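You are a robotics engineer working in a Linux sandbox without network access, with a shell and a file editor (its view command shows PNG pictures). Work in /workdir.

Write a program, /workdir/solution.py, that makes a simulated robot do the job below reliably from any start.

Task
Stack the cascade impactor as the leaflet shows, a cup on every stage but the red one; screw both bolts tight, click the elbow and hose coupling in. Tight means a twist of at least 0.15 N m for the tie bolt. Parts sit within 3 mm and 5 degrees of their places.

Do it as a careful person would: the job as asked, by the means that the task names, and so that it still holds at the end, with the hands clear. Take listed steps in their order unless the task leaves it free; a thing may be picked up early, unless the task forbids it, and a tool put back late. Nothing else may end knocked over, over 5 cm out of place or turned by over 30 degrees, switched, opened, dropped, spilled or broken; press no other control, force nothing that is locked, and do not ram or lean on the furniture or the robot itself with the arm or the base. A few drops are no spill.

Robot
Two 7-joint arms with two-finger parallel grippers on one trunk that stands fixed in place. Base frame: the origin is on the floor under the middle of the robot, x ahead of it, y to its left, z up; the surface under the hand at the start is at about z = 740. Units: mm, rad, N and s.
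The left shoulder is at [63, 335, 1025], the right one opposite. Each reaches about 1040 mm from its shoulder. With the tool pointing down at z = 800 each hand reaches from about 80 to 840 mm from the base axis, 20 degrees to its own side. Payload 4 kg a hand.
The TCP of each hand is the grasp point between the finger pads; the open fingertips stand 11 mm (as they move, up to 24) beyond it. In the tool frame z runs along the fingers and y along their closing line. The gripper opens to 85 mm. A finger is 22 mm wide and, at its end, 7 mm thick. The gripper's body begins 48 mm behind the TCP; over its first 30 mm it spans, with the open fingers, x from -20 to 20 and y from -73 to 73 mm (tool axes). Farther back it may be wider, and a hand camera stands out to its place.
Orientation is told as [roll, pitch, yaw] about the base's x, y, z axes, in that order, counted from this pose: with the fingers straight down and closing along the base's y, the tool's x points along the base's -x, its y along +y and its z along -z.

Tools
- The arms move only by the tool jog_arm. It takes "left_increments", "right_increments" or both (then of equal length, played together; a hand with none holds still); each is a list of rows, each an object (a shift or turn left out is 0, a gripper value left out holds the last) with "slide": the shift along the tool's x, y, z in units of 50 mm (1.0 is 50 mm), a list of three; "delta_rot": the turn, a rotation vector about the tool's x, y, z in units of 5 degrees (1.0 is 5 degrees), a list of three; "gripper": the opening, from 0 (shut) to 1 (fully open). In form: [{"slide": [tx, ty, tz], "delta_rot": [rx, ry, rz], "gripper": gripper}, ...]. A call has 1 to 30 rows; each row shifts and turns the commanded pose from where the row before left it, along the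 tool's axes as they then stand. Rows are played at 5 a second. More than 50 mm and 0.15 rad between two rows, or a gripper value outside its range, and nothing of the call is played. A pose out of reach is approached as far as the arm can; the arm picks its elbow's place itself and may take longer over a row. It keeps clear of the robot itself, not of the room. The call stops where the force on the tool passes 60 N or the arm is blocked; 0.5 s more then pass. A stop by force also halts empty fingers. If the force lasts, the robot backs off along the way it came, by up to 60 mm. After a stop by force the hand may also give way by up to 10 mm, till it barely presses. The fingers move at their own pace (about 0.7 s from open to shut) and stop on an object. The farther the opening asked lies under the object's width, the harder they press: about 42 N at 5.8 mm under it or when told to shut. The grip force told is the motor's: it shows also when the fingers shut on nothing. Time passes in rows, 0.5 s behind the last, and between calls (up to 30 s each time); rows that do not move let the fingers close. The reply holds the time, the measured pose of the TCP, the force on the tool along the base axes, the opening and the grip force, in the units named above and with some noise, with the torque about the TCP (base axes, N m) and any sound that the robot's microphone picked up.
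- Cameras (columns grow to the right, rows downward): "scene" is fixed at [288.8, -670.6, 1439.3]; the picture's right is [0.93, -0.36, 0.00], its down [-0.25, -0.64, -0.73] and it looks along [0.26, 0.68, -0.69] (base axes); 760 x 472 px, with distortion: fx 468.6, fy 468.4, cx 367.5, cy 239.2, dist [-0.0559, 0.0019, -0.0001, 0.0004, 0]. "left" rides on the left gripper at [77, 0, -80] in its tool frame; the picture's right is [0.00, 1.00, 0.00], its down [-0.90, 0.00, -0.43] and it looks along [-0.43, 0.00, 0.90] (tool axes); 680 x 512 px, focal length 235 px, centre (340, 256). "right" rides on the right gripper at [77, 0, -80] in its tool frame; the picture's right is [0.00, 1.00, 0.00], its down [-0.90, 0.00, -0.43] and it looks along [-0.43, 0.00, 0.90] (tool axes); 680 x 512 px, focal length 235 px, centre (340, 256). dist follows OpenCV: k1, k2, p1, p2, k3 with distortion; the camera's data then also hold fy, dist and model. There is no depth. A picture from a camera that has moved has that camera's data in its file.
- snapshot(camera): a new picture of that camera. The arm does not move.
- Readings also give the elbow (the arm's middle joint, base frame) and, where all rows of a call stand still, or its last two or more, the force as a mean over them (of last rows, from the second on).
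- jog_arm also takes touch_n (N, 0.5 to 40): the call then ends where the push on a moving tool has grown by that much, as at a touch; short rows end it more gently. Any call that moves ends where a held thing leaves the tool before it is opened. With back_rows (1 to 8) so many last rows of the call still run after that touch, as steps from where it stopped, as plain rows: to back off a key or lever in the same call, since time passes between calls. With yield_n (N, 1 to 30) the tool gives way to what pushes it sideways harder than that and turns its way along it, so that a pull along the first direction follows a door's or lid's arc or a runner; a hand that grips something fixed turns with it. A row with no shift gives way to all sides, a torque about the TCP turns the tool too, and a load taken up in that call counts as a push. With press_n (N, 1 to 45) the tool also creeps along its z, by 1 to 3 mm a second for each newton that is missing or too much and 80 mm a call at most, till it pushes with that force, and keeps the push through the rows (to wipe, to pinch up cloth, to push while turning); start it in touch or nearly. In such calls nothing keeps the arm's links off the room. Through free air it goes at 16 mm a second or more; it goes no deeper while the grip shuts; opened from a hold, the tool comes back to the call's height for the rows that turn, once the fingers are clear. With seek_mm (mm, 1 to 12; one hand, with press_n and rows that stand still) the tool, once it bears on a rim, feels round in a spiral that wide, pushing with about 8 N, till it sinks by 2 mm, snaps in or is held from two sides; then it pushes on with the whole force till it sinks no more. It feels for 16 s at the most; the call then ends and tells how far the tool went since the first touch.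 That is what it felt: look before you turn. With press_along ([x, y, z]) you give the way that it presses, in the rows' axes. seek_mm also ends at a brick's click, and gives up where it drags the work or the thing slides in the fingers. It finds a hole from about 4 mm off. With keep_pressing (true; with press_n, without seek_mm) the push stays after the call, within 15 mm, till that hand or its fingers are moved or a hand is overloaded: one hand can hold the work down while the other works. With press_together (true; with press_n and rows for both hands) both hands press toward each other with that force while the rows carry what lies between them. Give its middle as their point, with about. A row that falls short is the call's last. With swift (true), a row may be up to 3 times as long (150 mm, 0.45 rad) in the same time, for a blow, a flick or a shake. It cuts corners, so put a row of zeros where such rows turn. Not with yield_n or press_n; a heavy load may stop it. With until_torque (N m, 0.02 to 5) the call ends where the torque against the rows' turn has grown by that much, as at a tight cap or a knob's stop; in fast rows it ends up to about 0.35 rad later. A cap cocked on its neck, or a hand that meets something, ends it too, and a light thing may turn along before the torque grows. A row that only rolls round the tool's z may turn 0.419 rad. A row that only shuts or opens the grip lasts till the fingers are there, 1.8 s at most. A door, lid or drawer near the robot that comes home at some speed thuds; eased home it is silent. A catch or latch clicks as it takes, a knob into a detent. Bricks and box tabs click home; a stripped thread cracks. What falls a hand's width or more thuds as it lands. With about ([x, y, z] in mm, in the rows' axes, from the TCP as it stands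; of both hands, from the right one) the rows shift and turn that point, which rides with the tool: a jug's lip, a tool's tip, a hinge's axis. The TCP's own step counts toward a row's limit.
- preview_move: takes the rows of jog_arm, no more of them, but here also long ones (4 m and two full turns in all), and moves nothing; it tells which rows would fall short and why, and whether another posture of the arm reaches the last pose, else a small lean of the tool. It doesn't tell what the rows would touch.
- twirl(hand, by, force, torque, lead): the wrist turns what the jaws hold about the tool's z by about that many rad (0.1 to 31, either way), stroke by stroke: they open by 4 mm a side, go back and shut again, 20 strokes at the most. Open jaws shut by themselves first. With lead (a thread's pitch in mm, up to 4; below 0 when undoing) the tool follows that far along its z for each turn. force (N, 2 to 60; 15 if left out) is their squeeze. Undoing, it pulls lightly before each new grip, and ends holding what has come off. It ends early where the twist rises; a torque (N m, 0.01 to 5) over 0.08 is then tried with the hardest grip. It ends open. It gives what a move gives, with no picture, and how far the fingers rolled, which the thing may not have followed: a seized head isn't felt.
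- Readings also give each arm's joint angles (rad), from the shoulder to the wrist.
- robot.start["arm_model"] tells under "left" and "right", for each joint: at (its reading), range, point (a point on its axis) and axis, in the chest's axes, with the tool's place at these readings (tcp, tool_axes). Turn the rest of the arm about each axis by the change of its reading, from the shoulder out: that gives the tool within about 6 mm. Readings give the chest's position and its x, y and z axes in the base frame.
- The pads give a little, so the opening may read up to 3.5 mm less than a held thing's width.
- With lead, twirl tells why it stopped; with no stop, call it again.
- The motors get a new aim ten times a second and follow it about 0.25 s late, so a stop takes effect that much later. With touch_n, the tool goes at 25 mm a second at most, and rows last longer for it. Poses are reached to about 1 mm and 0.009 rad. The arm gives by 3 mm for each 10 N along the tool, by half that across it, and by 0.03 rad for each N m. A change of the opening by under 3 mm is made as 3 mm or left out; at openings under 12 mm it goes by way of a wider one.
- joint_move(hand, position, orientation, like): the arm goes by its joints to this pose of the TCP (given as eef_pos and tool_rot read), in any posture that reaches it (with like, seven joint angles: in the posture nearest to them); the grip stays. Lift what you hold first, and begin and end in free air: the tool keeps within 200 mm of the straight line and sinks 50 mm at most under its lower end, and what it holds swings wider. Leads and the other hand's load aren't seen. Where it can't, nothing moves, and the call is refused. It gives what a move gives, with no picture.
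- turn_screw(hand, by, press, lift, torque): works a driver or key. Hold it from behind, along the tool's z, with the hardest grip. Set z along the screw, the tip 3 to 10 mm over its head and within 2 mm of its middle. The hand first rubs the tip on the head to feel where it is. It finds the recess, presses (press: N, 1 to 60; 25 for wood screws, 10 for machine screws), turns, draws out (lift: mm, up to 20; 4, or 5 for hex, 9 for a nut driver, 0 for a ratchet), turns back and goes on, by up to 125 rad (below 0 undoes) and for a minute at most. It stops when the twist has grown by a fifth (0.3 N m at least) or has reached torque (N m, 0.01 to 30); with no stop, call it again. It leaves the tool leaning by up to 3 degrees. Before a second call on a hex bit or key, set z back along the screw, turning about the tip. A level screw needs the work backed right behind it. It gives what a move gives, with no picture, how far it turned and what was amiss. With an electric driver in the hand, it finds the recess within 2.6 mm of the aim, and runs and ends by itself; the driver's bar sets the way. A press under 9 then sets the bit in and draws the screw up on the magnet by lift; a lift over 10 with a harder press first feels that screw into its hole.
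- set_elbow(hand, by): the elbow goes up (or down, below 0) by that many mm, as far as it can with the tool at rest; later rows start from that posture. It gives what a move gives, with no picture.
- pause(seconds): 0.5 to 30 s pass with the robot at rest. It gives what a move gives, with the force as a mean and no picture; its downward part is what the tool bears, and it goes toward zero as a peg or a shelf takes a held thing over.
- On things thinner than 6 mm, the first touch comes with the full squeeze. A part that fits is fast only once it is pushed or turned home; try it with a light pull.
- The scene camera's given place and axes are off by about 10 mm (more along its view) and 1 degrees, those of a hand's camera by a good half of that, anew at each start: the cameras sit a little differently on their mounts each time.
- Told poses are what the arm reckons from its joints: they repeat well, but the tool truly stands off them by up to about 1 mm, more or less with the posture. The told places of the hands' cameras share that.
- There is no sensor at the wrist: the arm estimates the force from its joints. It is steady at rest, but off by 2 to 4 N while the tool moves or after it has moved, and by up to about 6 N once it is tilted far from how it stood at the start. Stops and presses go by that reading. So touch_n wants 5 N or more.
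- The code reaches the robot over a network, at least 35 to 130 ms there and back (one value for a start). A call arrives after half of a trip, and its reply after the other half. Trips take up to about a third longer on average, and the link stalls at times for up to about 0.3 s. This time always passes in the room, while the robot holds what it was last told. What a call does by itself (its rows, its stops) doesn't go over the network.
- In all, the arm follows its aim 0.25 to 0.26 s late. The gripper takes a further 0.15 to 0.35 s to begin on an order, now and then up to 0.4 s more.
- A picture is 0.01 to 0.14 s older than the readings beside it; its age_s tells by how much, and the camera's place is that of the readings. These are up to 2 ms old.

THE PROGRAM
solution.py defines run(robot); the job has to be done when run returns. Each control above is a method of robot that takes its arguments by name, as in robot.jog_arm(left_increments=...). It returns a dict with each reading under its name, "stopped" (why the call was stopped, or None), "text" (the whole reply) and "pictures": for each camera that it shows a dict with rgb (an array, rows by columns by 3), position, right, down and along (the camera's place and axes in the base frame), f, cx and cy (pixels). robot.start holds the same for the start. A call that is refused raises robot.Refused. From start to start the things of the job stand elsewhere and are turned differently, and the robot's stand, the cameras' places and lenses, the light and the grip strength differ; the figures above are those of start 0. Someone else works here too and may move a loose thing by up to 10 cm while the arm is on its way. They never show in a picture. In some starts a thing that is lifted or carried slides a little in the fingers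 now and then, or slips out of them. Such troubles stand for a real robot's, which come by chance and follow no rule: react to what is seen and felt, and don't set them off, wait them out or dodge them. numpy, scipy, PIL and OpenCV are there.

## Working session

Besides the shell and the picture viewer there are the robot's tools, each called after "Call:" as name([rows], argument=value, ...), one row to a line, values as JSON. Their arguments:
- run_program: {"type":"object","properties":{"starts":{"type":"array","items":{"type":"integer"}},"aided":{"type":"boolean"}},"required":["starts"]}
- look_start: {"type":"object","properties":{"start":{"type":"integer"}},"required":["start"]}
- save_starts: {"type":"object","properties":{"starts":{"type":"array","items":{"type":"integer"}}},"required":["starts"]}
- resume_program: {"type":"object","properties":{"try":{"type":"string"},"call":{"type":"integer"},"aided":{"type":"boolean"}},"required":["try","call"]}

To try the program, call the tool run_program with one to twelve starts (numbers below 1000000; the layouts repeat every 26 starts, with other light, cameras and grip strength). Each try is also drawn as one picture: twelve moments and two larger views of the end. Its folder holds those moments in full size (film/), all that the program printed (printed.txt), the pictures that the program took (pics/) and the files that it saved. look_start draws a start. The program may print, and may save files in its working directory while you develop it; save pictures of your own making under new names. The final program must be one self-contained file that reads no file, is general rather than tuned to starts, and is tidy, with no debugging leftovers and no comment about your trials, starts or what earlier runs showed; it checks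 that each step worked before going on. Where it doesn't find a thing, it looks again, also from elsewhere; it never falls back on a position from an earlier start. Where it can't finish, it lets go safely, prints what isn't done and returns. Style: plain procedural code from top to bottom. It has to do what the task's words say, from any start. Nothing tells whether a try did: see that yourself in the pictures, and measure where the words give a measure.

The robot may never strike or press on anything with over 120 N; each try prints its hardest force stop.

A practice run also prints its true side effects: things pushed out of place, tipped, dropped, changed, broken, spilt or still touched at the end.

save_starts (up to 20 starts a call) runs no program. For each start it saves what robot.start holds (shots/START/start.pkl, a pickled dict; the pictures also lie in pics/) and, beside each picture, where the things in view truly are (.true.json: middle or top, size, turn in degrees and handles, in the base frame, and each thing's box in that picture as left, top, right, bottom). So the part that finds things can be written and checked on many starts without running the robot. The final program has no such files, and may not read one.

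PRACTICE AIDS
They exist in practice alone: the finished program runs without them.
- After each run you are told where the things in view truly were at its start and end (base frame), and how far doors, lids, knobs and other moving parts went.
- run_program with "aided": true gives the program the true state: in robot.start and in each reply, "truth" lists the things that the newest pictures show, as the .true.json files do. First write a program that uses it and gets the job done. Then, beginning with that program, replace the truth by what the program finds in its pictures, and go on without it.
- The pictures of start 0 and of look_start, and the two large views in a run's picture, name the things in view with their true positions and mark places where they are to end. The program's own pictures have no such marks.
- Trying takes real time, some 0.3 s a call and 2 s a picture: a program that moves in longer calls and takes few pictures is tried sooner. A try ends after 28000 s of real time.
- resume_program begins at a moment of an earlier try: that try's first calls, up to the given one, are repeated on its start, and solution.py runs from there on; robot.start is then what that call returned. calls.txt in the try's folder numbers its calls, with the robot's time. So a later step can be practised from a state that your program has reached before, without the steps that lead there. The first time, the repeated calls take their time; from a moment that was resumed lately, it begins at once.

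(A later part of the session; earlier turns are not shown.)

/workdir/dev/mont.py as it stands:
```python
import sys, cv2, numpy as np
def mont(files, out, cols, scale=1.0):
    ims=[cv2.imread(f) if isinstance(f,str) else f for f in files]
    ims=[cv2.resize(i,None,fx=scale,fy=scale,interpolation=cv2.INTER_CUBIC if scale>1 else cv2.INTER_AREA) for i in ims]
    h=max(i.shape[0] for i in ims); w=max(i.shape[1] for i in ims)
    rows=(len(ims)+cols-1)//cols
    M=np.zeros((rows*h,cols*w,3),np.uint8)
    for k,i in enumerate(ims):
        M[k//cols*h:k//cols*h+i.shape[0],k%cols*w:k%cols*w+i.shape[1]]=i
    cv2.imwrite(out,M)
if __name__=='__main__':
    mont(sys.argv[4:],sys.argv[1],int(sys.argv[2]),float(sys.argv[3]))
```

View /workdir/view/a.png

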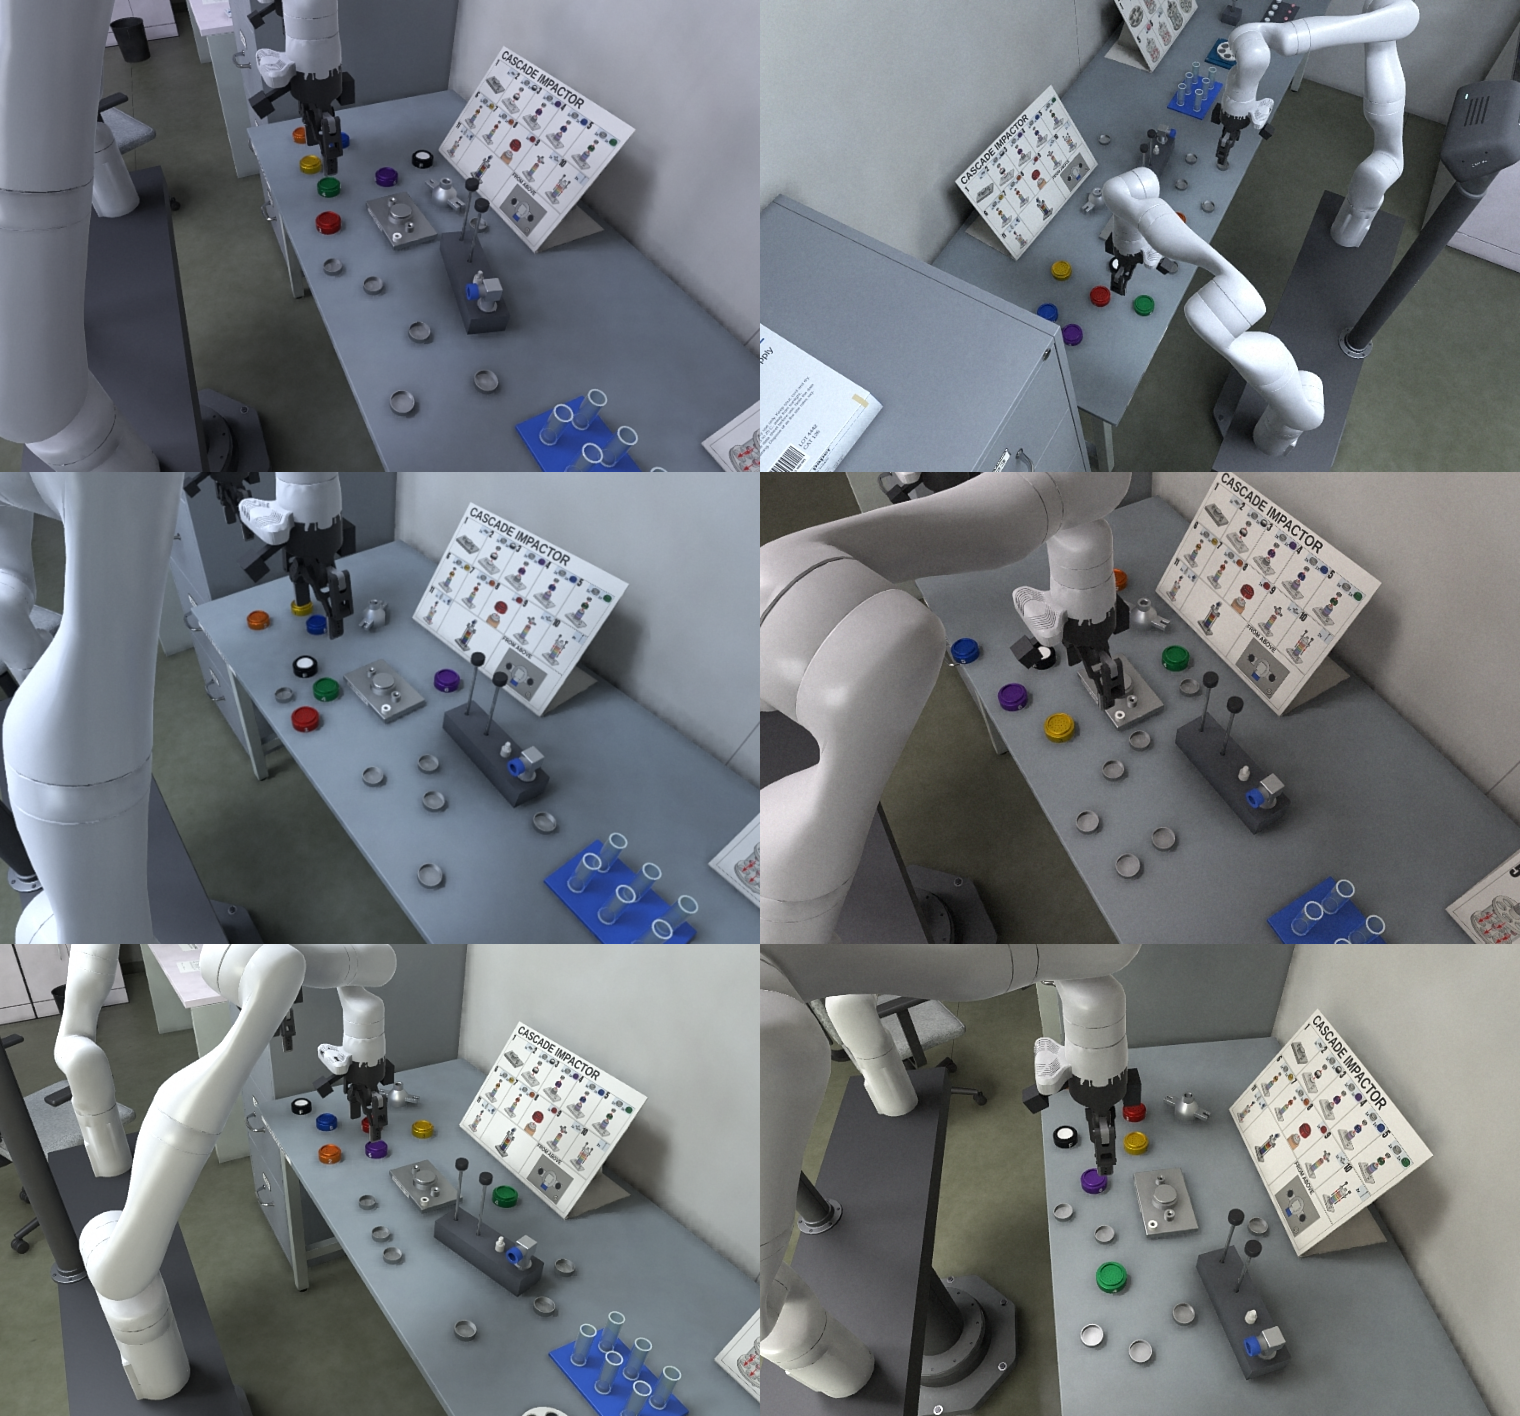

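View /workdir/view/b.png

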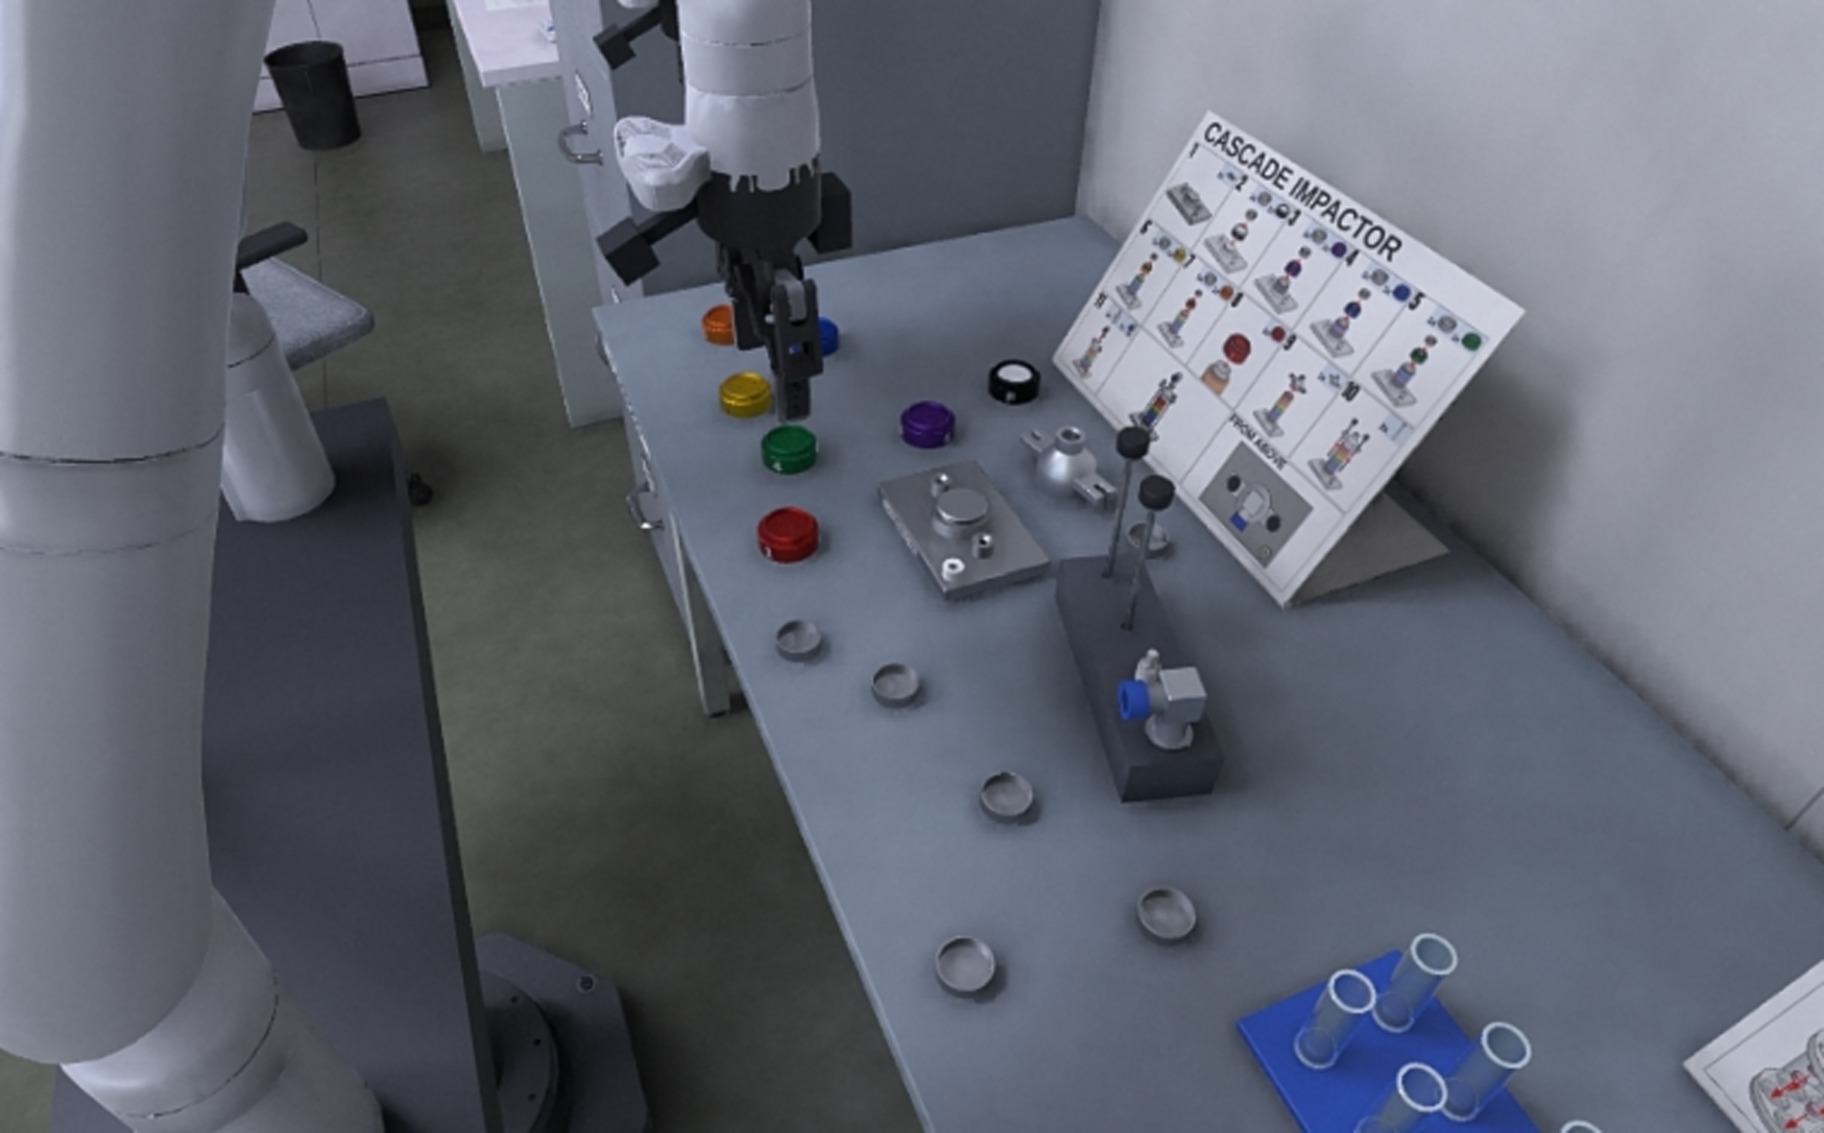

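```bash
cd /workdir; python3 - <<'E'
import json,pickle,numpy as np
names=set()
for s in range(26):
    T={}
    for c in ['scene','left','right']:
        for t in json.load(open(f'shots/{s}/pics/000_{c}.true.json'))['things']:
            T[(t['name'],tuple(t['centre']))]=t
    st=pickle.load(open(f'shots/{s}/start.pkl','rb'))
    print(s,'L',st['left_eef_pos'],'R',st['right_eef_pos'],'cam',st['pictures']['scene']['position'],'f',st['pictures']['left']['f'],st['pictures']['right']['f'],st['pictures']['left']['rgb'].shape, st['chest position'])
    print('   ',' '.join(f"{k[0].split()[0][:3]}({k[1][0]:.0f},{k[1][1]:.0f}"+(f",{t['yaw']:.0f},z{t['foot_top_z'][0]:.0f})" if k[0][:3] in('inl','tie') else ')') for k,t in sorted(T.items())))
    names|={k[0] for k in T}
print(names)
E
python3 dev/mont.py view/a.png 2 1.3 shots/{0,2}/pics/000_{left,right}.png
```

```text
0 L [527.6, 338.7, 1009.6] R [456.2, -59.9, 1022.7] cam [ 288.8 -670.6 1439.3] f 234.6 234.6 (512, 680, 3) [-0.1, -0.0, 1024.9]
    bla(802,222) blu(632,387) col(464,-51) col(471,-368) col(521,-127) col(555,-257) col(612,-385) col(802,-50) gre(539,198) inl(777,61,101,z740) ora(546,450) pur(684,184) red(498,75) tie(704,-168,-105,z745) tie(720,-111,-105,z745) yel(525,305)
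1 L [495.5, 223.5, 1023.8] R [421.8, -183.3, 1080.5] cam [ 192.2  852.5 2230.9] f 234.6 234.6 (512, 680, 3) [0.1, 0.0, 1024.7]
    bla(606,68) blu(709,287) col(460,-237) col(472,5) col(480,-408) col(566,-277) col(581,-388) col(863,-337) gre(489,150) inl(765,-107,76,z740) ora(524,-143) pur(621,312) red(608,177) tie(668,-217,-85,z745) tie(674,-277,-85,z745) yel(742,154)
2 L [512.0, 360.7, 1020.1] R [452.2, -86.2, 1088.2] cam [ 194.4 -605.7 1496.7] f 234.6 234.6 (512, 680, 3) [-0.1, -0.1, 1024.9]
    bla(545,184) blu(645,306) col(465,131) col(470,-360) col(503,-150) col(562,-253) col(605,-183) col(692,-393) gre(547,95) inl(775,252,30,z740) ora(532,404) pur(780,-26) red(468,42) tie(719,-208,-94,z745) tie(724,-148,-94,z745) yel(650,396)
3 L [485.4, 245.5, 1008.1] R [516.6, -169.0, 1015.9] cam [ 296.1 -618.7 1610.7] f 234.6 234.6 (512, 680, 3) [-0.1, -0.0, 1024.8]
    bla(559,135) blu(429,232) col(460,-236) col(479,-335) col(548,-171) col(552,-325) col(621,-142) col(771,-85) gre(790,-8) inl(794,122,-64,z740) ora(805,263) pur(464,69) red(657,215) tie(713,-199,-87,z745) tie(716,-258,-87,z745) yel(508,-42)
4 L [486.7, 242.3, 1021.9] R [531.7, -113.4, 982.1] cam [  119.6 -1029.6  1614.6] f 234.6 234.6 (512, 680, 3) [0.1, -0.0, 1024.8]
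    bla(567,383) blu(598,277) col(531,-241) col(538,-174) col(557,-68) col(562,-464) col(721,-479) col(819,-416) gre(840,-184) inl(823,305,132,z740) ora(550,137) pur(663,108) red(701,215) tie(677,-237,-75,z745) tie(693,-295,-75,z745) yel(809,138)
5 L [505.5, 199.7, 1008.0] R [517.6, -165.0, 1037.8] cam [ 480.4 -644.2 1549.5] f 234.6 234.6 (512, 680, 3) [-0.1, -0.1, 1024.7]
    bla(463,143) blu(594,295) col(442,-67) col(471,-332) col(518,-132) col(548,-371) col(634,-317) col(821,-160) gre(519,-227) inl(758,189,-44,z740) ora(484,348) pur(513,4) red(633,204) tie(718,-244,-82,z745) tie(727,-304,-82,z745) yel(619,99)
6 L [474.1, 264.9, 1079.7] R [516.2, -169.4, 1020.0] cam [ 435.6  -88.4 1844.8] f 234.6 234.6 (512, 680, 3) [0.0, 0.0, 1024.8]
    bla(607,251) blu(564,404) col(446,-230) col(501,51) col(529,-32) col(535,-253) col(584,-387) col(819,-396) gre(545,-178) inl(726,111,87,z740) ora(474,212) pur(457,-54) red(778,268) tie(680,-235,-87,z745) tie(682,-295,-87,z745) yel(780,-88)
7 L [404.9, 218.4, 1085.5] R [455.8, -590.5, 1045.7] cam [ 318.9  689.5 1986.1] f 234.6 234.6 (512, 680, 3) [0.0, 0.0, 1024.8]
    bla(483,258) blu(626,339) col(489,-138) col(577,-471) col(598,-156) col(624,-336) col(660,-207) col(751,-73) gre(516,51) inl(768,130,-91,z740) ora(504,413) pur(674,159) red(597,251) tie(739,-236,-94,z745) tie(743,-176,-94,z745) yel(520,161)
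8 L [482.7, 250.4, 995.9] R [439.3, -134.3, 1069.3] cam [  148.  -1015.2  1575.1] f 234.6 234.6 (512, 680, 3) [-0.0, 0.0, 1024.8]
    bla(741,194) blu(598,269) col(475,1) col(503,-405) col(594,-324) col(624,-111) col(765,-78) col(792,-206) gre(585,189) inl(783,21,-22,z740) ora(711,452) pur(472,420) red(608,363) tie(685,-243,-90,z745) tie(685,-183,-90,z745) yel(532,100)
9 L [466.3, 278.9, 1053.0] R [450.8, -94.2, 1081.9] cam [ 368.  -619.4 1583.7] f 234.6 234.6 (512, 680, 3) [0.1, 0.1, 1024.9]
    bla(647,290) blu(491,478) col(463,-209) col(531,-274) col(532,-105) col(545,-30) col(621,-393) col(738,-308) gre(784,58) inl(484,104,20,z740) ora(634,472) pur(746,367) red(766,211) tie(635,-118,-87,z745) tie(638,-178,-87,z745) yel(605,171)
10 L [479.1, 256.2, 992.4] R [414.7, -196.7, 1076.9] cam [ 322.2 -722.5 1480.2] f 234.6 234.6 (512, 680, 3) [-0.0, 0.1, 1024.8]
    bla(496,174) blu(613,210) col(466,-116) col(499,-19) col(524,-189) col(535,51) col(555,-99) col(581,-457) gre(456,56) inl(725,271,108,z740) ora(604,384) pur(650,123) red(762,-109) tie(680,-263,-123,z745) tie(713,-213,-123,z745) yel(784,94)
11 L [492.3, 229.5, 1022.7] R [332.1, -545.6, 1075.7] cam [ 157.8 -764.3 1989. ] f 234.6 234.6 (512, 680, 3) [0.1, -0.1, 1024.8]
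    bla(526,340) blu(469,-11) col(494,-357) col(498,-209) col(645,-434) col(774,-386) col(782,-311) col(852,-487) gre(461,-99) inl(759,120,-28,z740) ora(593,99) pur(764,-132) red(677,278) tie(641,-196,-86,z745) tie(645,-256,-86,z745) yel(507,158)
12 L [490.8, 233.9, 1057.1] R [519.4, -160.4, 1031.6] cam [   91.6 -1029.4  1547.9] f 234.6 234.6 (512, 680, 3) [0.1, 0.1, 1024.7]
    bla(493,217) blu(616,188) col(483,-196) col(490,-309) col(561,-445) col(577,-238) col(581,-314) col(769,-62) gre(576,79) inl(791,66,82,z740) ora(522,-57) pur(664,106) red(800,213) tie(700,-227,-80,z745) tie(710,-286,-80,z745) yel(645,312)
13 L [508.5, 361.1, 1067.0] R [538.0, -80.0, 1010.5] cam [-285.5 1339.7 1717.6] f 234.6 234.6 (512, 680, 3) [0.0, 0.1, 1024.8]
    bla(508,378) blu(620,427) col(469,-154) col(512,51) col(531,-243) col(545,-329) col(787,121) col(804,19) gre(569,540) inl(657,241,38,z740) ora(750,354) pur(562,-64) red(471,283) tie(695,-72,-81,z745) tie(705,-131,-81,z745) yel(543,195)
14 L [523.4, 345.5, 1019.7] R [516.9, -166.6, 1001.6] cam [ 380.  -628.  1440.5] f 234.6 234.6 (512, 680, 3) [0.0, -0.0, 1024.8]
    bla(547,235) blu(638,380) col(473,-87) col(545,-156) col(553,-319) col(617,-191) col(650,-320) col(822,-203) gre(772,-49) inl(669,138,158,z740) ora(532,361) pur(802,262) red(511,101) tie(726,-145,-89,z745) tie(727,-205,-89,z745) yel(523,-6)
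15 L [500.7, 337.2, 1010.8] R [438.7, -138.5, 1050.8] cam [ 401.4 -681.7 1516.1] f 234.6 234.6 (512, 680, 3) [-0.2, -0.1, 1024.9]
    bla(521,-36) blu(578,326) col(471,-225) col(507,-124) col(543,-420) col(559,-329) col(569,-237) col(795,-58) gre(660,211) inl(679,335,-90,z740) ora(466,184) pur(552,146) red(610,479) tie(683,-158,-73,z745) tie(701,-216,-73,z745) yel(522,55)
16 L [479.1, 256.2, 1067.9] R [480.5, -254.2, 1021.2] cam [   61.3 -1471.5  1746.4] f 234.6 234.6 (512, 680, 3) [-0.1, 0.0, 1024.9]
    bla(466,154) blu(526,-83) col(447,-92) col(453,-382) col(482,50) col(515,-158) col(629,-312) col(800,-112) gre(505,-244) inl(683,80,-80,z740) ora(509,247) pur(557,22) red(643,269) tie(729,-282,-84,z745) tie(735,-342,-84,z745) yel(797,249)
17 L [507.8, 193.7, 1007.7] R [500.8, -210.3, 999.1] cam [  118.9 -1061.   1562.3] f 234.6 234.6 (512, 680, 3) [-0.1, 0.1, 1024.7]
    bla(539,232) blu(789,291) col(538,-367) col(590,-133) col(604,-270) col(613,-369) col(642,-496) col(776,-477) gre(665,252) inl(708,112,92,z740) ora(560,341) pur(505,-133) red(606,117) tie(730,-267,-105,z745) tie(746,-209,-105,z745) yel(558,-16)
18 L [439.3, 137.5, 1079.5] R [513.3, -180.2, 1002.2] cam [ 429.5  616.2 1532.7] f 234.6 234.6 (512, 680, 3) [0.0, 0.1, 1024.6]
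    bla(542,166) blu(543,317) col(519,-462) col(551,-321) col(572,53) col(595,-37) col(663,-227) col(843,-250) gre(558,-253) inl(769,235,-115,z740) ora(656,221) pur(575,-125) red(734,104) tie(740,-230,-85,z745) tie(745,-290,-85,z745) yel(830,-141)
19 L [463.9, 283.0, 1014.4] R [504.7, -201.0, 1048.2] cam [  143.3 -1105.5  1618.4] f 234.6 234.6 (512, 680, 3) [-0.0, -0.2, 1024.8]
    bla(537,238) blu(519,350) col(504,84) col(515,-201) col(536,-306) col(564,-527) col(789,-212) col(874,-374) gre(582,114) inl(718,132,-26,z740) ora(760,287) pur(779,-72) red(650,276) tie(672,-265,-104,z745) tie(687,-207,-104,z745) yel(481,-106)
20 L [476.2, 263.0, 997.9] R [449.7, -96.1, 1036.0] cam [ 299.7 -834.  1359.6] f 234.6 234.6 (512, 680, 3) [-0.1, 0.1, 1024.7]
    bla(496,64) blu(769,276) col(444,-62) col(460,-340) col(494,-223) col(538,-401) col(574,-265) col(719,-469) gre(782,123) inl(752,4,-93,z740) ora(593,102) pur(531,-44) red(651,195) tie(711,-258,-91,z745) tie(712,-198,-91,z745) yel(621,328)
21 L [455.3, 296.5, 1073.7] R [447.8, -104.2, 1068.0] cam [ 399.1 -693.3 1582. ] f 234.6 234.6 (512, 680, 3) [0.0, 0.0, 1024.8]
    bla(608,313) blu(768,339) col(476,-264) col(585,-407) col(594,-316) col(773,-459) col(823,-211) col(833,-2) gre(552,-141) inl(740,173,93,z740) ora(538,66) pur(515,200) red(589,439) tie(686,-257,-90,z745) tie(687,-197,-90,z745) yel(505,306)
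22 L [496.4, 383.2, 1015.1] R [373.9, -39.2, 1028.2] cam [ 532.8 -797.3 1370. ] f 234.6 234.6 (512, 680, 3) [-0.1, 0.0, 1024.9]
    bla(601,404) blu(481,392) col(439,-158) col(458,-254) col(502,-415) col(528,-196) col(578,-117) col(777,36) gre(471,-50) inl(731,356,17,z740) ora(568,177) pur(674,177) red(485,302) tie(700,-161,-73,z745) tie(717,-219,-73,z745) yel(478,104)
23 L [520.9, 487.8, 1048.2] R [452.9, -77.7, 1029.0] cam [ 373.8 -727.2 1365.8] f 234.6 234.6 (512, 680, 3) [0.1, -0.3, 1024.9]
    bla(763,396) blu(624,480) col(449,-105) col(476,-356) col(476,142) col(556,-24) col(590,-101) col(816,-256) gre(525,62) inl(760,242,114,z740) ora(489,456) pur(761,89) red(542,352) tie(691,-62,-82,z745) tie(700,-121,-82,z745) yel(654,248)
24 L [491.3, 389.2, 1031.2] R [454.8, -65.9, 1067.4] cam [ 183.9 -891.4 1564.1] f 234.6 234.6 (512, 680, 3) [0.0, -0.1, 1024.8]
    bla(554,341) blu(585,455) col(450,86) col(478,10) col(555,-120) col(557,-213) col(769,61) col(807,-248) gre(542,84) inl(619,210,-155,z740) ora(459,359) pur(849,269) red(773,175) tie(694,-193,-98,z745) tie(702,-134,-98,z745) yel(697,444)
25 L [478.5, 257.2, 1058.7] R [447.0, -108.2, 1053.4] cam [ 307.6 -670.6 1439.8] f 234.6 234.6 (512, 680, 3) [0.1, -0.1, 1024.7]
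    bla(493,-18) blu(704,182) col(471,-264) col(477,-362) col(490,-148) col(548,141) col(557,-287) col(815,-129) gre(523,258) inl(832,259,90,z740) ora(617,463) pur(808,16) red(439,139) tie(686,-162,-78,z745) tie(699,-221,-78,z745) yel(709,366)
{'blue jet stage', 'black filter stage', 'purple jet stage', 'yellow jet stage', 'orange jet stage', 'collection cup', 'red jet stage', 'inlet cone', 'green jet stage', 'tie bolt'}
```

View /workdir/view/a.png

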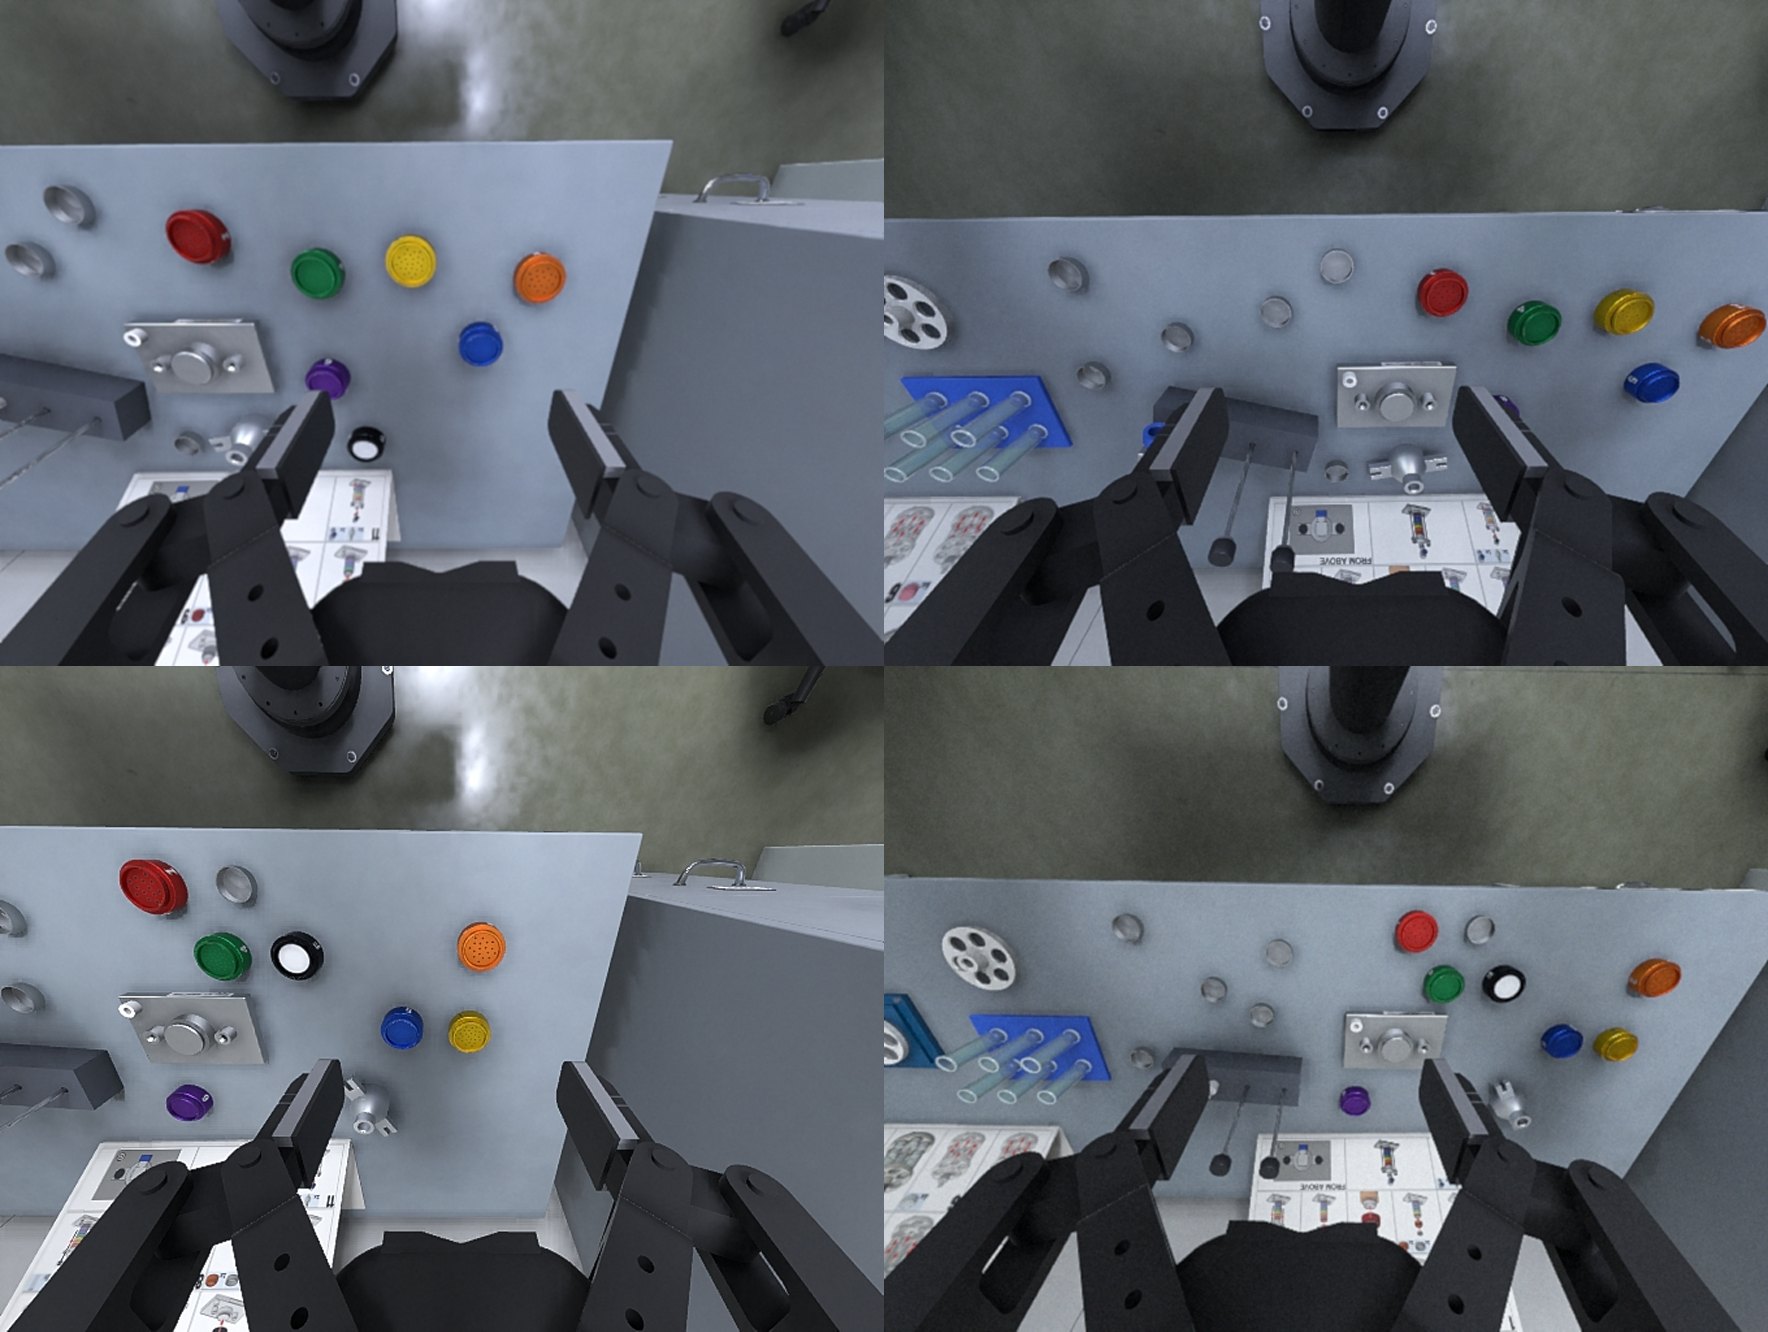

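```bash
cd /workdir; cat > dev/lib.py <<'E'
import numpy as np, cv2, json, pickle
from scipy.spatial.transform import Rotation as Rot
R0=np.diag([-1.,1,-1])
def rpy2R(rpy): return Rot.from_euler('xyz',rpy).as_matrix()@R0
def R2rpy(R): return Rot.from_matrix(R@R0.T).as_euler('xyz')
def loadpic(path):
    p=json.load(open(path.replace('.png','.json')))
    for k in ('position','right','down','along'): p[k]=np.array(p[k],float)
    p['rgb']=cv2.imread(path)[:,:,::-1].copy()
    return p
def ray(p,u,v):
    d=p['right']*(u-p['cx'])/p['f']+p['down']*(v-p['cy'])/p['f']+p['along']
    return d
def onz(p,u,v,z):
    d=ray(p,u,v); return p['position']+d*(z-p['position'][2])/d[2]
def proj(p,X):
    d=np.asarray(X,float)-p['position']
    z=d@p['along']
    return np.stack([p['cx']+p['f']*(d@p['right'])/z,p['cy']+p['f']*(d@p['down'])/z],-1)
E
python3 - <<'E'
import sys; sys.path.insert(0,'dev')
from lib import *
p=loadpic('shots/0/pics/000_right.png')
for n,(u,v),z in [('boss',(1395-884,405),765),('sock',(1349-884,381),765),('post',(1364-884,405),765),('post',(1430-884,405),765),('leaf',(1270-884,497),740),('leafl',(1520-884,497),740),('red',(1443-884,292),765),('edge',(400,212),740)]:
    print(n,onz(p,u/1.3,v/1.3,z))
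p=loadpic('shots/0/pics/000_left.png')
for n,(u,v),z in [('leaf',(135,472),740),('leaf',(392,470),740),('corner',(672,140),740),('corner',(565,545),740)]:
    print(n,onz(p,u/1.3,v/1.3,z))
E
```

```text
boss [652.25324679  34.42836412 765.        ]
sock [612.23100457 -30.45071149 765.        ]
post [652.14259599  -8.49910609 765.        ]
post [652.3781616   82.88962065 765.        ]
leaf [ 876.17304544 -161.27655265  740.        ]
leafl [877.21744003 282.66494614 740.        ]
red [489.32818296  74.40337757 765.        ]
edge [ 404.4659403  -106.99198914  740.        ]
leaf [ 867.3545254  -161.17352722  740.        ]
leaf [864.35296599 256.87735642 740.        ]
corner [410.23049637 563.84276437 740.        ]
corner [1067.71625793  571.87252168  740.        ]
```

```bash
cd /workdir; cat > dev/head.py <<'E'
import numpy as np, cv2, time
from scipy.spatial.transform import Rotation as Rot
R0=np.diag([-1.,1,-1])
def rpy2R(rpy): return Rot.from_euler('xyz',rpy).as_matrix()@R0
def R2rpy(R): return Rot.from_matrix(R@R0.T).as_euler('xyz')
S={}
def init(robot):
    S['robot']=robot; S['r']=robot.start
def pose(h):
    return np.array(S['r'][h+'_eef_pos'],float), rpy2R(S['r'][h+'_tool_rot'])
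def rows_to(p,R,p1,R1,step=40.,astep=0.13,grip=None):
    rv=Rot.from_matrix(R.T@R1).as_rotvec()
    n=int(max(1,np.ceil(np.linalg.norm(p1-p)/step),np.ceil(np.linalg.norm(rv)/astep)))
    rows=[]
    for i in range(n):
        Ri=R@Rot.from_rotvec(rv*i/n).as_matrix()
        row={'slide':(Ri.T@(p1-p)/n/50).tolist(),'delta_rot':(rv/n/np.radians(5)).tolist()}
        if grip is not None: row['gripper']=grip
        rows.append(row)
    return rows
def show(h,tag=''):
    r=S['r']
    print(tag,'t',r['clock'],h,r[h+'_eef_pos'],r[h+'_tool_rot'],'F',r[h+'_wrist_force'],'M',r[h+'_moment'],'gap',r[h+'_finger_gap'],r[h+'_grip_force'],'stop',r['stopped'],'q',r[h+'_joint angles'])
def goto(h,p1,rpy=(0,0,0),step=40.,grip=None,**kw):
    p,R=pose(h)
    rows=rows_to(p,R,np.array(p1,float),rpy2R(rpy),step,grip=grip)
    for i in range(0,len(rows),30):
        S['r']=S['robot'].jog_arm(**{h+'_increments':rows[i:i+30]},**kw)
        if S['r']['stopped']: break
    show(h,f'goto {np.round(p1,1)}')
    return S['r']
CAM=np.array([77.,0,-80])
def camto(h,c,rpy=(0,0,0)):
    return goto(h,np.array(c,float)-rpy2R(rpy)@CAM,rpy)
def snap(c):
    r=S['robot'].snapshot(camera=c); return r['pictures'][c]
E
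cat dev/head.py > solution.py; cat >> solution.py <<'E'
def run(robot):
    init(robot)
    print(robot.start.get('truth'))
    print([a for a in dir(robot) if not a.startswith('_')])
    r=goto('right',(450,-400,1050))
    print(r['text']); print(r.keys(), list(r['pictures'].keys()))
    d=np.radians
    for y,z,pitch in [(190,1000,-45),(60,1000,-45),(-70,1020,-45)]:
        camto('left',(810,y,z),(0,d(pitch),0)); snap('left')
    for y,z,pitch in [(60,980,-30),(60,910,-45),(190,910,-45)]:
        camto('left',(760,y,z),(0,d(pitch),0)); snap('left')
    camto('left',(760,100,1020),(0,d(-45),0))
    camto('left',(780,-90,1020),(0,d(-20),0)); snap('left')
    goto('left',(600,100,1050))
    for c,rpy in [((600,35,900),(0,0,0)),((560,35,850),(0,d(-30),0)),((730,61,910),(0,0,0)),((490,198,870),(0,0,0)),((440,198,810),(0,d(-45),0)),((420,-51,850),(0,0,0))]:
        camto('left',c,rpy); snap('left')
    goto('left',(500,330,1020))
    for c,rpy in [((560,-250,1000),(0,0,0)),((560,-290,920),(0,d(-10),0)),((510,-270,850),(0,d(-50),0))]:
        camto('right',c,rpy); snap('right')
    snap('scene')
E
```

```text
(no output)
```

Call:
run_program(starts=[0], aided=true)

```text
start 0: the program ran to its end; ended at 43 s after 37 calls; force stops 0; side effects: none; picture: runs/004_start0/film.png
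truly, at the start (base frame, mm): black filter stage middle [802.0, 222.0, 753.0], turned -153.0 degrees; collection cup middle [471.0, -368.0, 746.0], turned -164.0 degrees; purple jet stage middle [684.0, 184.0, 753.0], turned -98.0 degrees; collection cup middle [802.0, -50.0, 746.0], turned 172.0 degrees; blue jet stage middle [632.0, 387.0, 753.0], turned 108.0 degrees; collection cup middle [555.0, -257.0, 746.0], turned 165.0 degrees; green jet stage middle [539.0, 198.0, 753.0], turned 76.0 degrees; collection cup middle [612.0, -385.0, 746.0], turned 117.0 degrees; yellow jet stage middle [525.0, 305.0, 753.0], turned 61.0 degrees; collection cup middle [521.0, -127.0, 746.0], turned -109.0 degrees; orange jet stage middle [546.0, 450.0, 753.0], turned -78.0 degrees; collection cup middle [464.0, -51.0, 746.0], turned -79.0 degrees; red jet stage middle [498.0, 75.0, 753.0], turned -58.0 degrees; inlet cone middle [777.0, 61.0, 769.0], turned 101.0 degrees; tie bolt middle [720.0, -111.0, 838.0], turned -105.0 degrees; tie bolt middle [704.0, -168.0, 838.0], turned -105.0 degrees
truly, at the end (base frame, mm): black filter stage middle [802.0, 222.0, 753.0], turned -153.0 degrees; collection cup middle [471.0, -368.0, 746.0], turned -164.0 degrees; purple jet stage middle [684.0, 184.0, 753.0], turned -98.0 degrees; collection cup middle [802.0, -50.0, 746.0], turned 172.0 degrees; blue jet stage middle [632.0, 387.0, 753.0], turned 108.0 degrees; collection cup middle [555.0, -257.0, 746.0], turned 165.0 degrees; green jet stage middle [539.0, 198.0, 753.0], turned 76.0 degrees; collection cup middle [612.0, -385.0, 746.0], turned 117.0 degrees; yellow jet stage middle [525.0, 305.0, 753.0], turned 61.0 degrees; collection cup middle [521.0, -127.0, 746.0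], turned -109.0 degrees; orange jet stage middle [546.0, 450.0, 753.0], turned -78.0 degrees; collection cup middle [464.0, -51.0, 746.0], turned -79.0 degrees; red jet stage middle [498.0, 75.0, 753.0], turned -58.0 degrees; inlet cone middle [777.0, 61.0, 769.0], turned 101.0 degrees; tie bolt middle [720.0, -111.0, 838.0], turned -105.0 degrees; tie bolt middle [704.0, -168.0, 838.0], turned -105.0 degrees
M [-0.24, -0.43, -0.01] gap 85.3 0.0 stop None q [0.787, 1.258, 1.712, 0.887, -1.518, 1.094, -2.986]
goto [879.7 -90.  971.2] t 16.8 left [871.1, 84.8, 1013.5] [0.012, -0.754, -0.005] F [-3.1, -0.4, -1.6] M [0.1, -0.66, 0.12] gap 85.3 0.1 stop None q [0.764, 1.258, 1.71, 0.798, -1.485, 1.133, -3.063]
goto [ 600  100 1050] t 18.9 left [600.2, 100.2, 1050.5] [-0.002, -0.007, 0.002] F [-0.8, -1.5, -1.5] M [0.29, -0.4, 0.11] gap 85.3 0.1 stop None q [0.845, 1.007, 1.625, 0.86, -1.154, 1.958, -3.028]
goto [677.  35. 820.] t 20.6 left [645.2, 58.7, 906.5] [0.0, 0.009, -0.014] F [-0.5, -1.3, -2.0] M [0.14, -0.21, 0.01] gap 85.3 0.0 stop None q [0.826, 1.297, 1.719, 0.853, -1.454, 1.869, -3.06]
goto [666.7  35.  819.2] t 22.4 left [667.0, 35.1, 819.9] [0.0, -0.528, 0.001] F [-1.2, -0.6, -1.1] M [0.01, -0.27, 0.05] gap 85.3 0.0 stop None q [1.218, 1.559, 1.794, 1.531, -1.73, 1.29, -2.824]
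goto [807.  61. 830.] t 23.9 left [735.3, 48.4, 824.7] [-0.002, -0.263, 0.004] F [-2.4, -1.4, -2.4] M [0.11, -0.72, -0.01] gap 85.3 0.0 stop None q [0.852, 1.421, 1.651, 0.92, -1.52, 1.463, -3.065]
goto [567. 198. 790.] t 25.8 left [567.5, 198.0, 788.5] [0.0, -0.011, -0.005] F [-0.5, -2.9, -1.8] M [0.46, -0.28, 0.04] gap 85.3 0.0 stop None q [0.932, 1.398, 1.618, 1.595, -1.401, 1.604, -2.464]
goto [551.  198.  807.9] t 27.9 left [551.6, 198.2, 809.0] [-0.002, -0.78, 0.005] F [-1.1, -0.2, -1.7] M [-0.02, -0.41, 0.13] gap 85.3 0.1 stop None q [1.318, 1.588, 1.662, 2.367, -2.21, 1.271, -2.014]
goto [497. -51. 770.] t 33.0 left [496.6, -50.8, 769.2] [0.0, 0.0, 0.0] F [-0.2, -0.6, -1.5] M [0.13, -0.18, 0.11] gap 85.3 0.1 stop None q [0.478, 0.986, -0.468, 1.319, -2.66, -0.948, -1.045]
goto [ 500  330 1020] t 36.3 left [500.7, 329.5, 1020.8] [-0.003, -0.002, -0.002] F [-1.1, -1.7, -1.6] M [0.26, -0.54, 0.12] gap 85.3 0.0 stop None q [-0.445, 0.412, -0.654, 1.513, -2.889, -1.3, -0.234]
goto [ 637. -250.  920.] t 38.3 right [636.9, -250.0, 919.0] [-0.004, 0.004, -0.002] F [-1.6, 0.7, -1.5] M [-0.03, -0.35, 0.02] gap 85.3 0.0 stop None q [-0.176, 0.853, -0.693, 1.138, 0.522, 1.321, 2.674]
goto [ 649.7 -290.   854.6] t 39.6 right [650.1, -289.9, 856.0] [0.003, -0.18, 0.007] F [-1.9, 0.2, -0.6] M [0.01, -0.2, 0.11] gap 85.3 0.1 stop None q [-0.349, 0.874, -0.792, 1.438, 0.77, 0.953, 2.529]
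goto [ 620.8 -270.   857.6] t 43.0 right [621.5, -269.9, 856.8] [-0.003, -0.874, 0.0] F [-1.9, -0.2, -0.7] M [0.06, -0.47, 0.17] gap 85.3 0.0 stop None q [0.817, 0.834, 0.918, 2.272, 0.501, -0.719, 2.196]
```

```bash
cd /workdir; ls runs/004_start0 runs/004_start0/pics; head -c 5000 runs/004_start0/printed.txt | tail -c 3000; echo; cat runs/004_start0/calls.txt | cut -c1-200
```

```text
runs/004_start0:
calls.txt
film
film.png
pics
printed.txt
solution.py

runs/004_start0/pics:
000_left.json
000_left.png
000_right.json
000_right.png
000_scene.json
000_scene.png
004_left.json
004_left.png
006_left.json
006_left.png
008_left.json
008_left.png
010_left.json
010_left.png
013_left.json
013_left.png
015_left.json
015_left.png
018_left.json
018_left.png
022_left.json
022_left.png
024_left.json
024_left.png
026_left.json
026_left.png
029_left.json
029_left.png
031_left.json
031_left.png
034_left.json
034_left.png
038_right.json
038_right.png
040_right.json
040_right.png
042_right.json
042_right.png
043_scene.json
043_scene.png
t_top_z': [740.0, 798.0]}, {'name': 'tie bolt', 'centre': [720.0, -111.0, 838.0], 'size': [25.0, 25.0, 186.0], 'yaw': -105.0, 'tilt': 0, 'foot_top_z': [745.0, 931.0]}, {'name': 'tie bolt', 'centre': [704.0, -168.0, 838.0], 'size': [25.0, 25.0, 186.0], 'yaw': -105.0, 'tilt': 0, 'foot_top_z': [745.0, 931.0]}]
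['Refused', 'start']
goto [ 450 -400 1050] t 3.0 right [450.2, -400.0, 1050.3] [0.0, 0.0, 0.0] F [-3.1, -0.3, 1.2] M [0.1, -0.51, -0.02] gap 85.3 0.1 stop None q [-0.819, 0.328, -0.873, 1.574, 0.257, 1.358, 3.06]
clock: 3.0
left_eef_pos: [527.7, 338.6, 1009.5]
left_tool_rot: [0.0, 0.0, -0.002]
left_wrist_force: [0.5, -0.2, -0.5]
left_moment: [-0.06, 0.07, 0.01]
left_finger_gap: 85.3
left_grip_force: 0.0
left_joint angles: [0.517, 0.49, 0.852, 1.482, -0.374, 1.337, -2.779]
left_elbow: [239.9, 236.1, 1393.9]
right_eef_pos: [450.2, -400.0, 1050.3]
right_tool_rot: [0.0, 0.0, 0.0]
right_wrist_force: [-3.1, -0.3, 1.2]
right_moment: [0.1, -0.51, -0.02]
right_finger_gap: 85.3
right_grip_force: 0.1
right_joint angles: [-0.819, 0.328, -0.873, 1.574, 0.257, 1.358, 3.06]
right_elbow: [143.9, -431.0, 1425.0]
right joints allow a turn about the tool's z of: [6.283, -0.873]
chest position: [-0.1, -0.0, 1024.9]
chest axes: [[1.0, -0.0001, 0.0], [0.0001, 1.0, 0.0], [0.0, 0.0, 1.0]]
dict_keys(['stopped', 'text', 'clock', 'left_eef_pos', 'left_tool_rot', 'left_wrist_force', 'left_moment', 'left_finger_gap', 'left_grip_force', 'left_joint angles', 'left_elbow', 'right_eef_pos', 'right_tool_rot', 'right_wrist_force', 'right_moment', 'right_finger_gap', 'right_grip_force', 'right_joint angles', 'right_elbow', "right joints allow a turn about the tool's z of", 'chest position', 'chest axes', 'truth', 'pictures']) []
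goto [921.  190.  997.9] t 5.8 left [921.3, 190.2, 998.5] [-0.002, -0.784, 0.007] F [-3.7, 0.0, -1.6] M [-0.25, -0.74, -0.02] gap 85.3 0.1 stop None q [0.454, 1.031, 0.784, 0.764, -0.707, 0.74, -3.065]
goto [921.   60.  997.9] t 8.0 left [920.0, 123.2, 998.2] [-0.004, -0.785, 0.0] F [-1.9, -0.5, -0.7] M [-0.01, -0.31, -0.11] gap 85.3 0.1 stop None q [0.618, 1.283, 1.648, 0.656, -1.51, 1.061, -3.067]
goto [ 921.   -70.  1017.9] t 8.9 left [919.0, 120.9, 997.7] [-0.004, -0.785, 0.0] F [-2.2, 0.5, -1.0] M [-0.04, -0.3, -0.13] gap 85.3 0.0 stop None q [0.621, 1.283, 1.646, 0.658, -1.506, 1.059, -3.068]
goto [866.7  60.  949.2] t 10.0 left [917.1, 118.5, 995.5] [0.002, -0.776, -0.011] F [-2.2, -0.6, -1.1] M [-0.05, -0.48, -0.08] gap 85.3 0.1 stop None q [0.623, 1.293, 1.681, 0.654, -1.539, 1.082, -3.067]
goto [871.   60.  907.9] t 12.1 left [871.4, 59.8, 907.8] [-0.005, -0.787, 0.004] F [-1.4, 0.2, -1.8] M [-0.13, -0.34, -0.25] gap 85.3 0.1 stop None q [0.853, 1.41, 1.641, 0.962, -1.587, 0.939, -2.995]
goto [871.  190.  907.9] t 13.6 left [871.0, 190.8, 908.6] [-0.005, -0.789, 0.003] F [-2.2, -0.6, -1.5] M [-0.05, -0.61, -0.09] gap 85.3 0.1 stop None q [0.756, 1.363, 1.583, 1.201, -1.773, 0.96, -2.581]
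goto [ 871.   100.  1017.9] t 15.9 left [870.4, 97.7, 101
1 3.0 s jog_arm
2 5.8 s jog_arm
3 5.9 s snapshot
4 8.0 s jog_arm
5 8.1 s snapshot
6 8.9 s jog_arm
7 9.1 s snapshot
8 10.0 s jog_arm
9 10.1 s snapshot
10 12.1 s jog_arm
11 12.2 s snapshot
12 13.6 s jog_arm
13 13.8 s snapshot
14 15.9 s jog_arm
15 16.8 s jog_arm
16 16.9 s snapshot
17 18.9 s jog_arm
18 20.6 s jog_arm
19 20.7 s snapshot
20 22.4 s jog_arm
21 22.6 s snapshot
22 23.9 s jog_arm
23 24.0 s snapshot
24 25.8 s jog_arm
25 25.9 s snapshot
26 27.9 s jog_arm
27 28.0 s snapshot
28 33.0 s jog_arm
29 33.1 s snapshot
30 36.3 s jog_arm
31 38.3 s jog_arm
32 38.4 s snapshot
33 39.6 s jog_arm
34 39.8 s snapshot
35 43.0 s jog_arm
36 43.1 s snapshot
37 43.2 s snapshot
```

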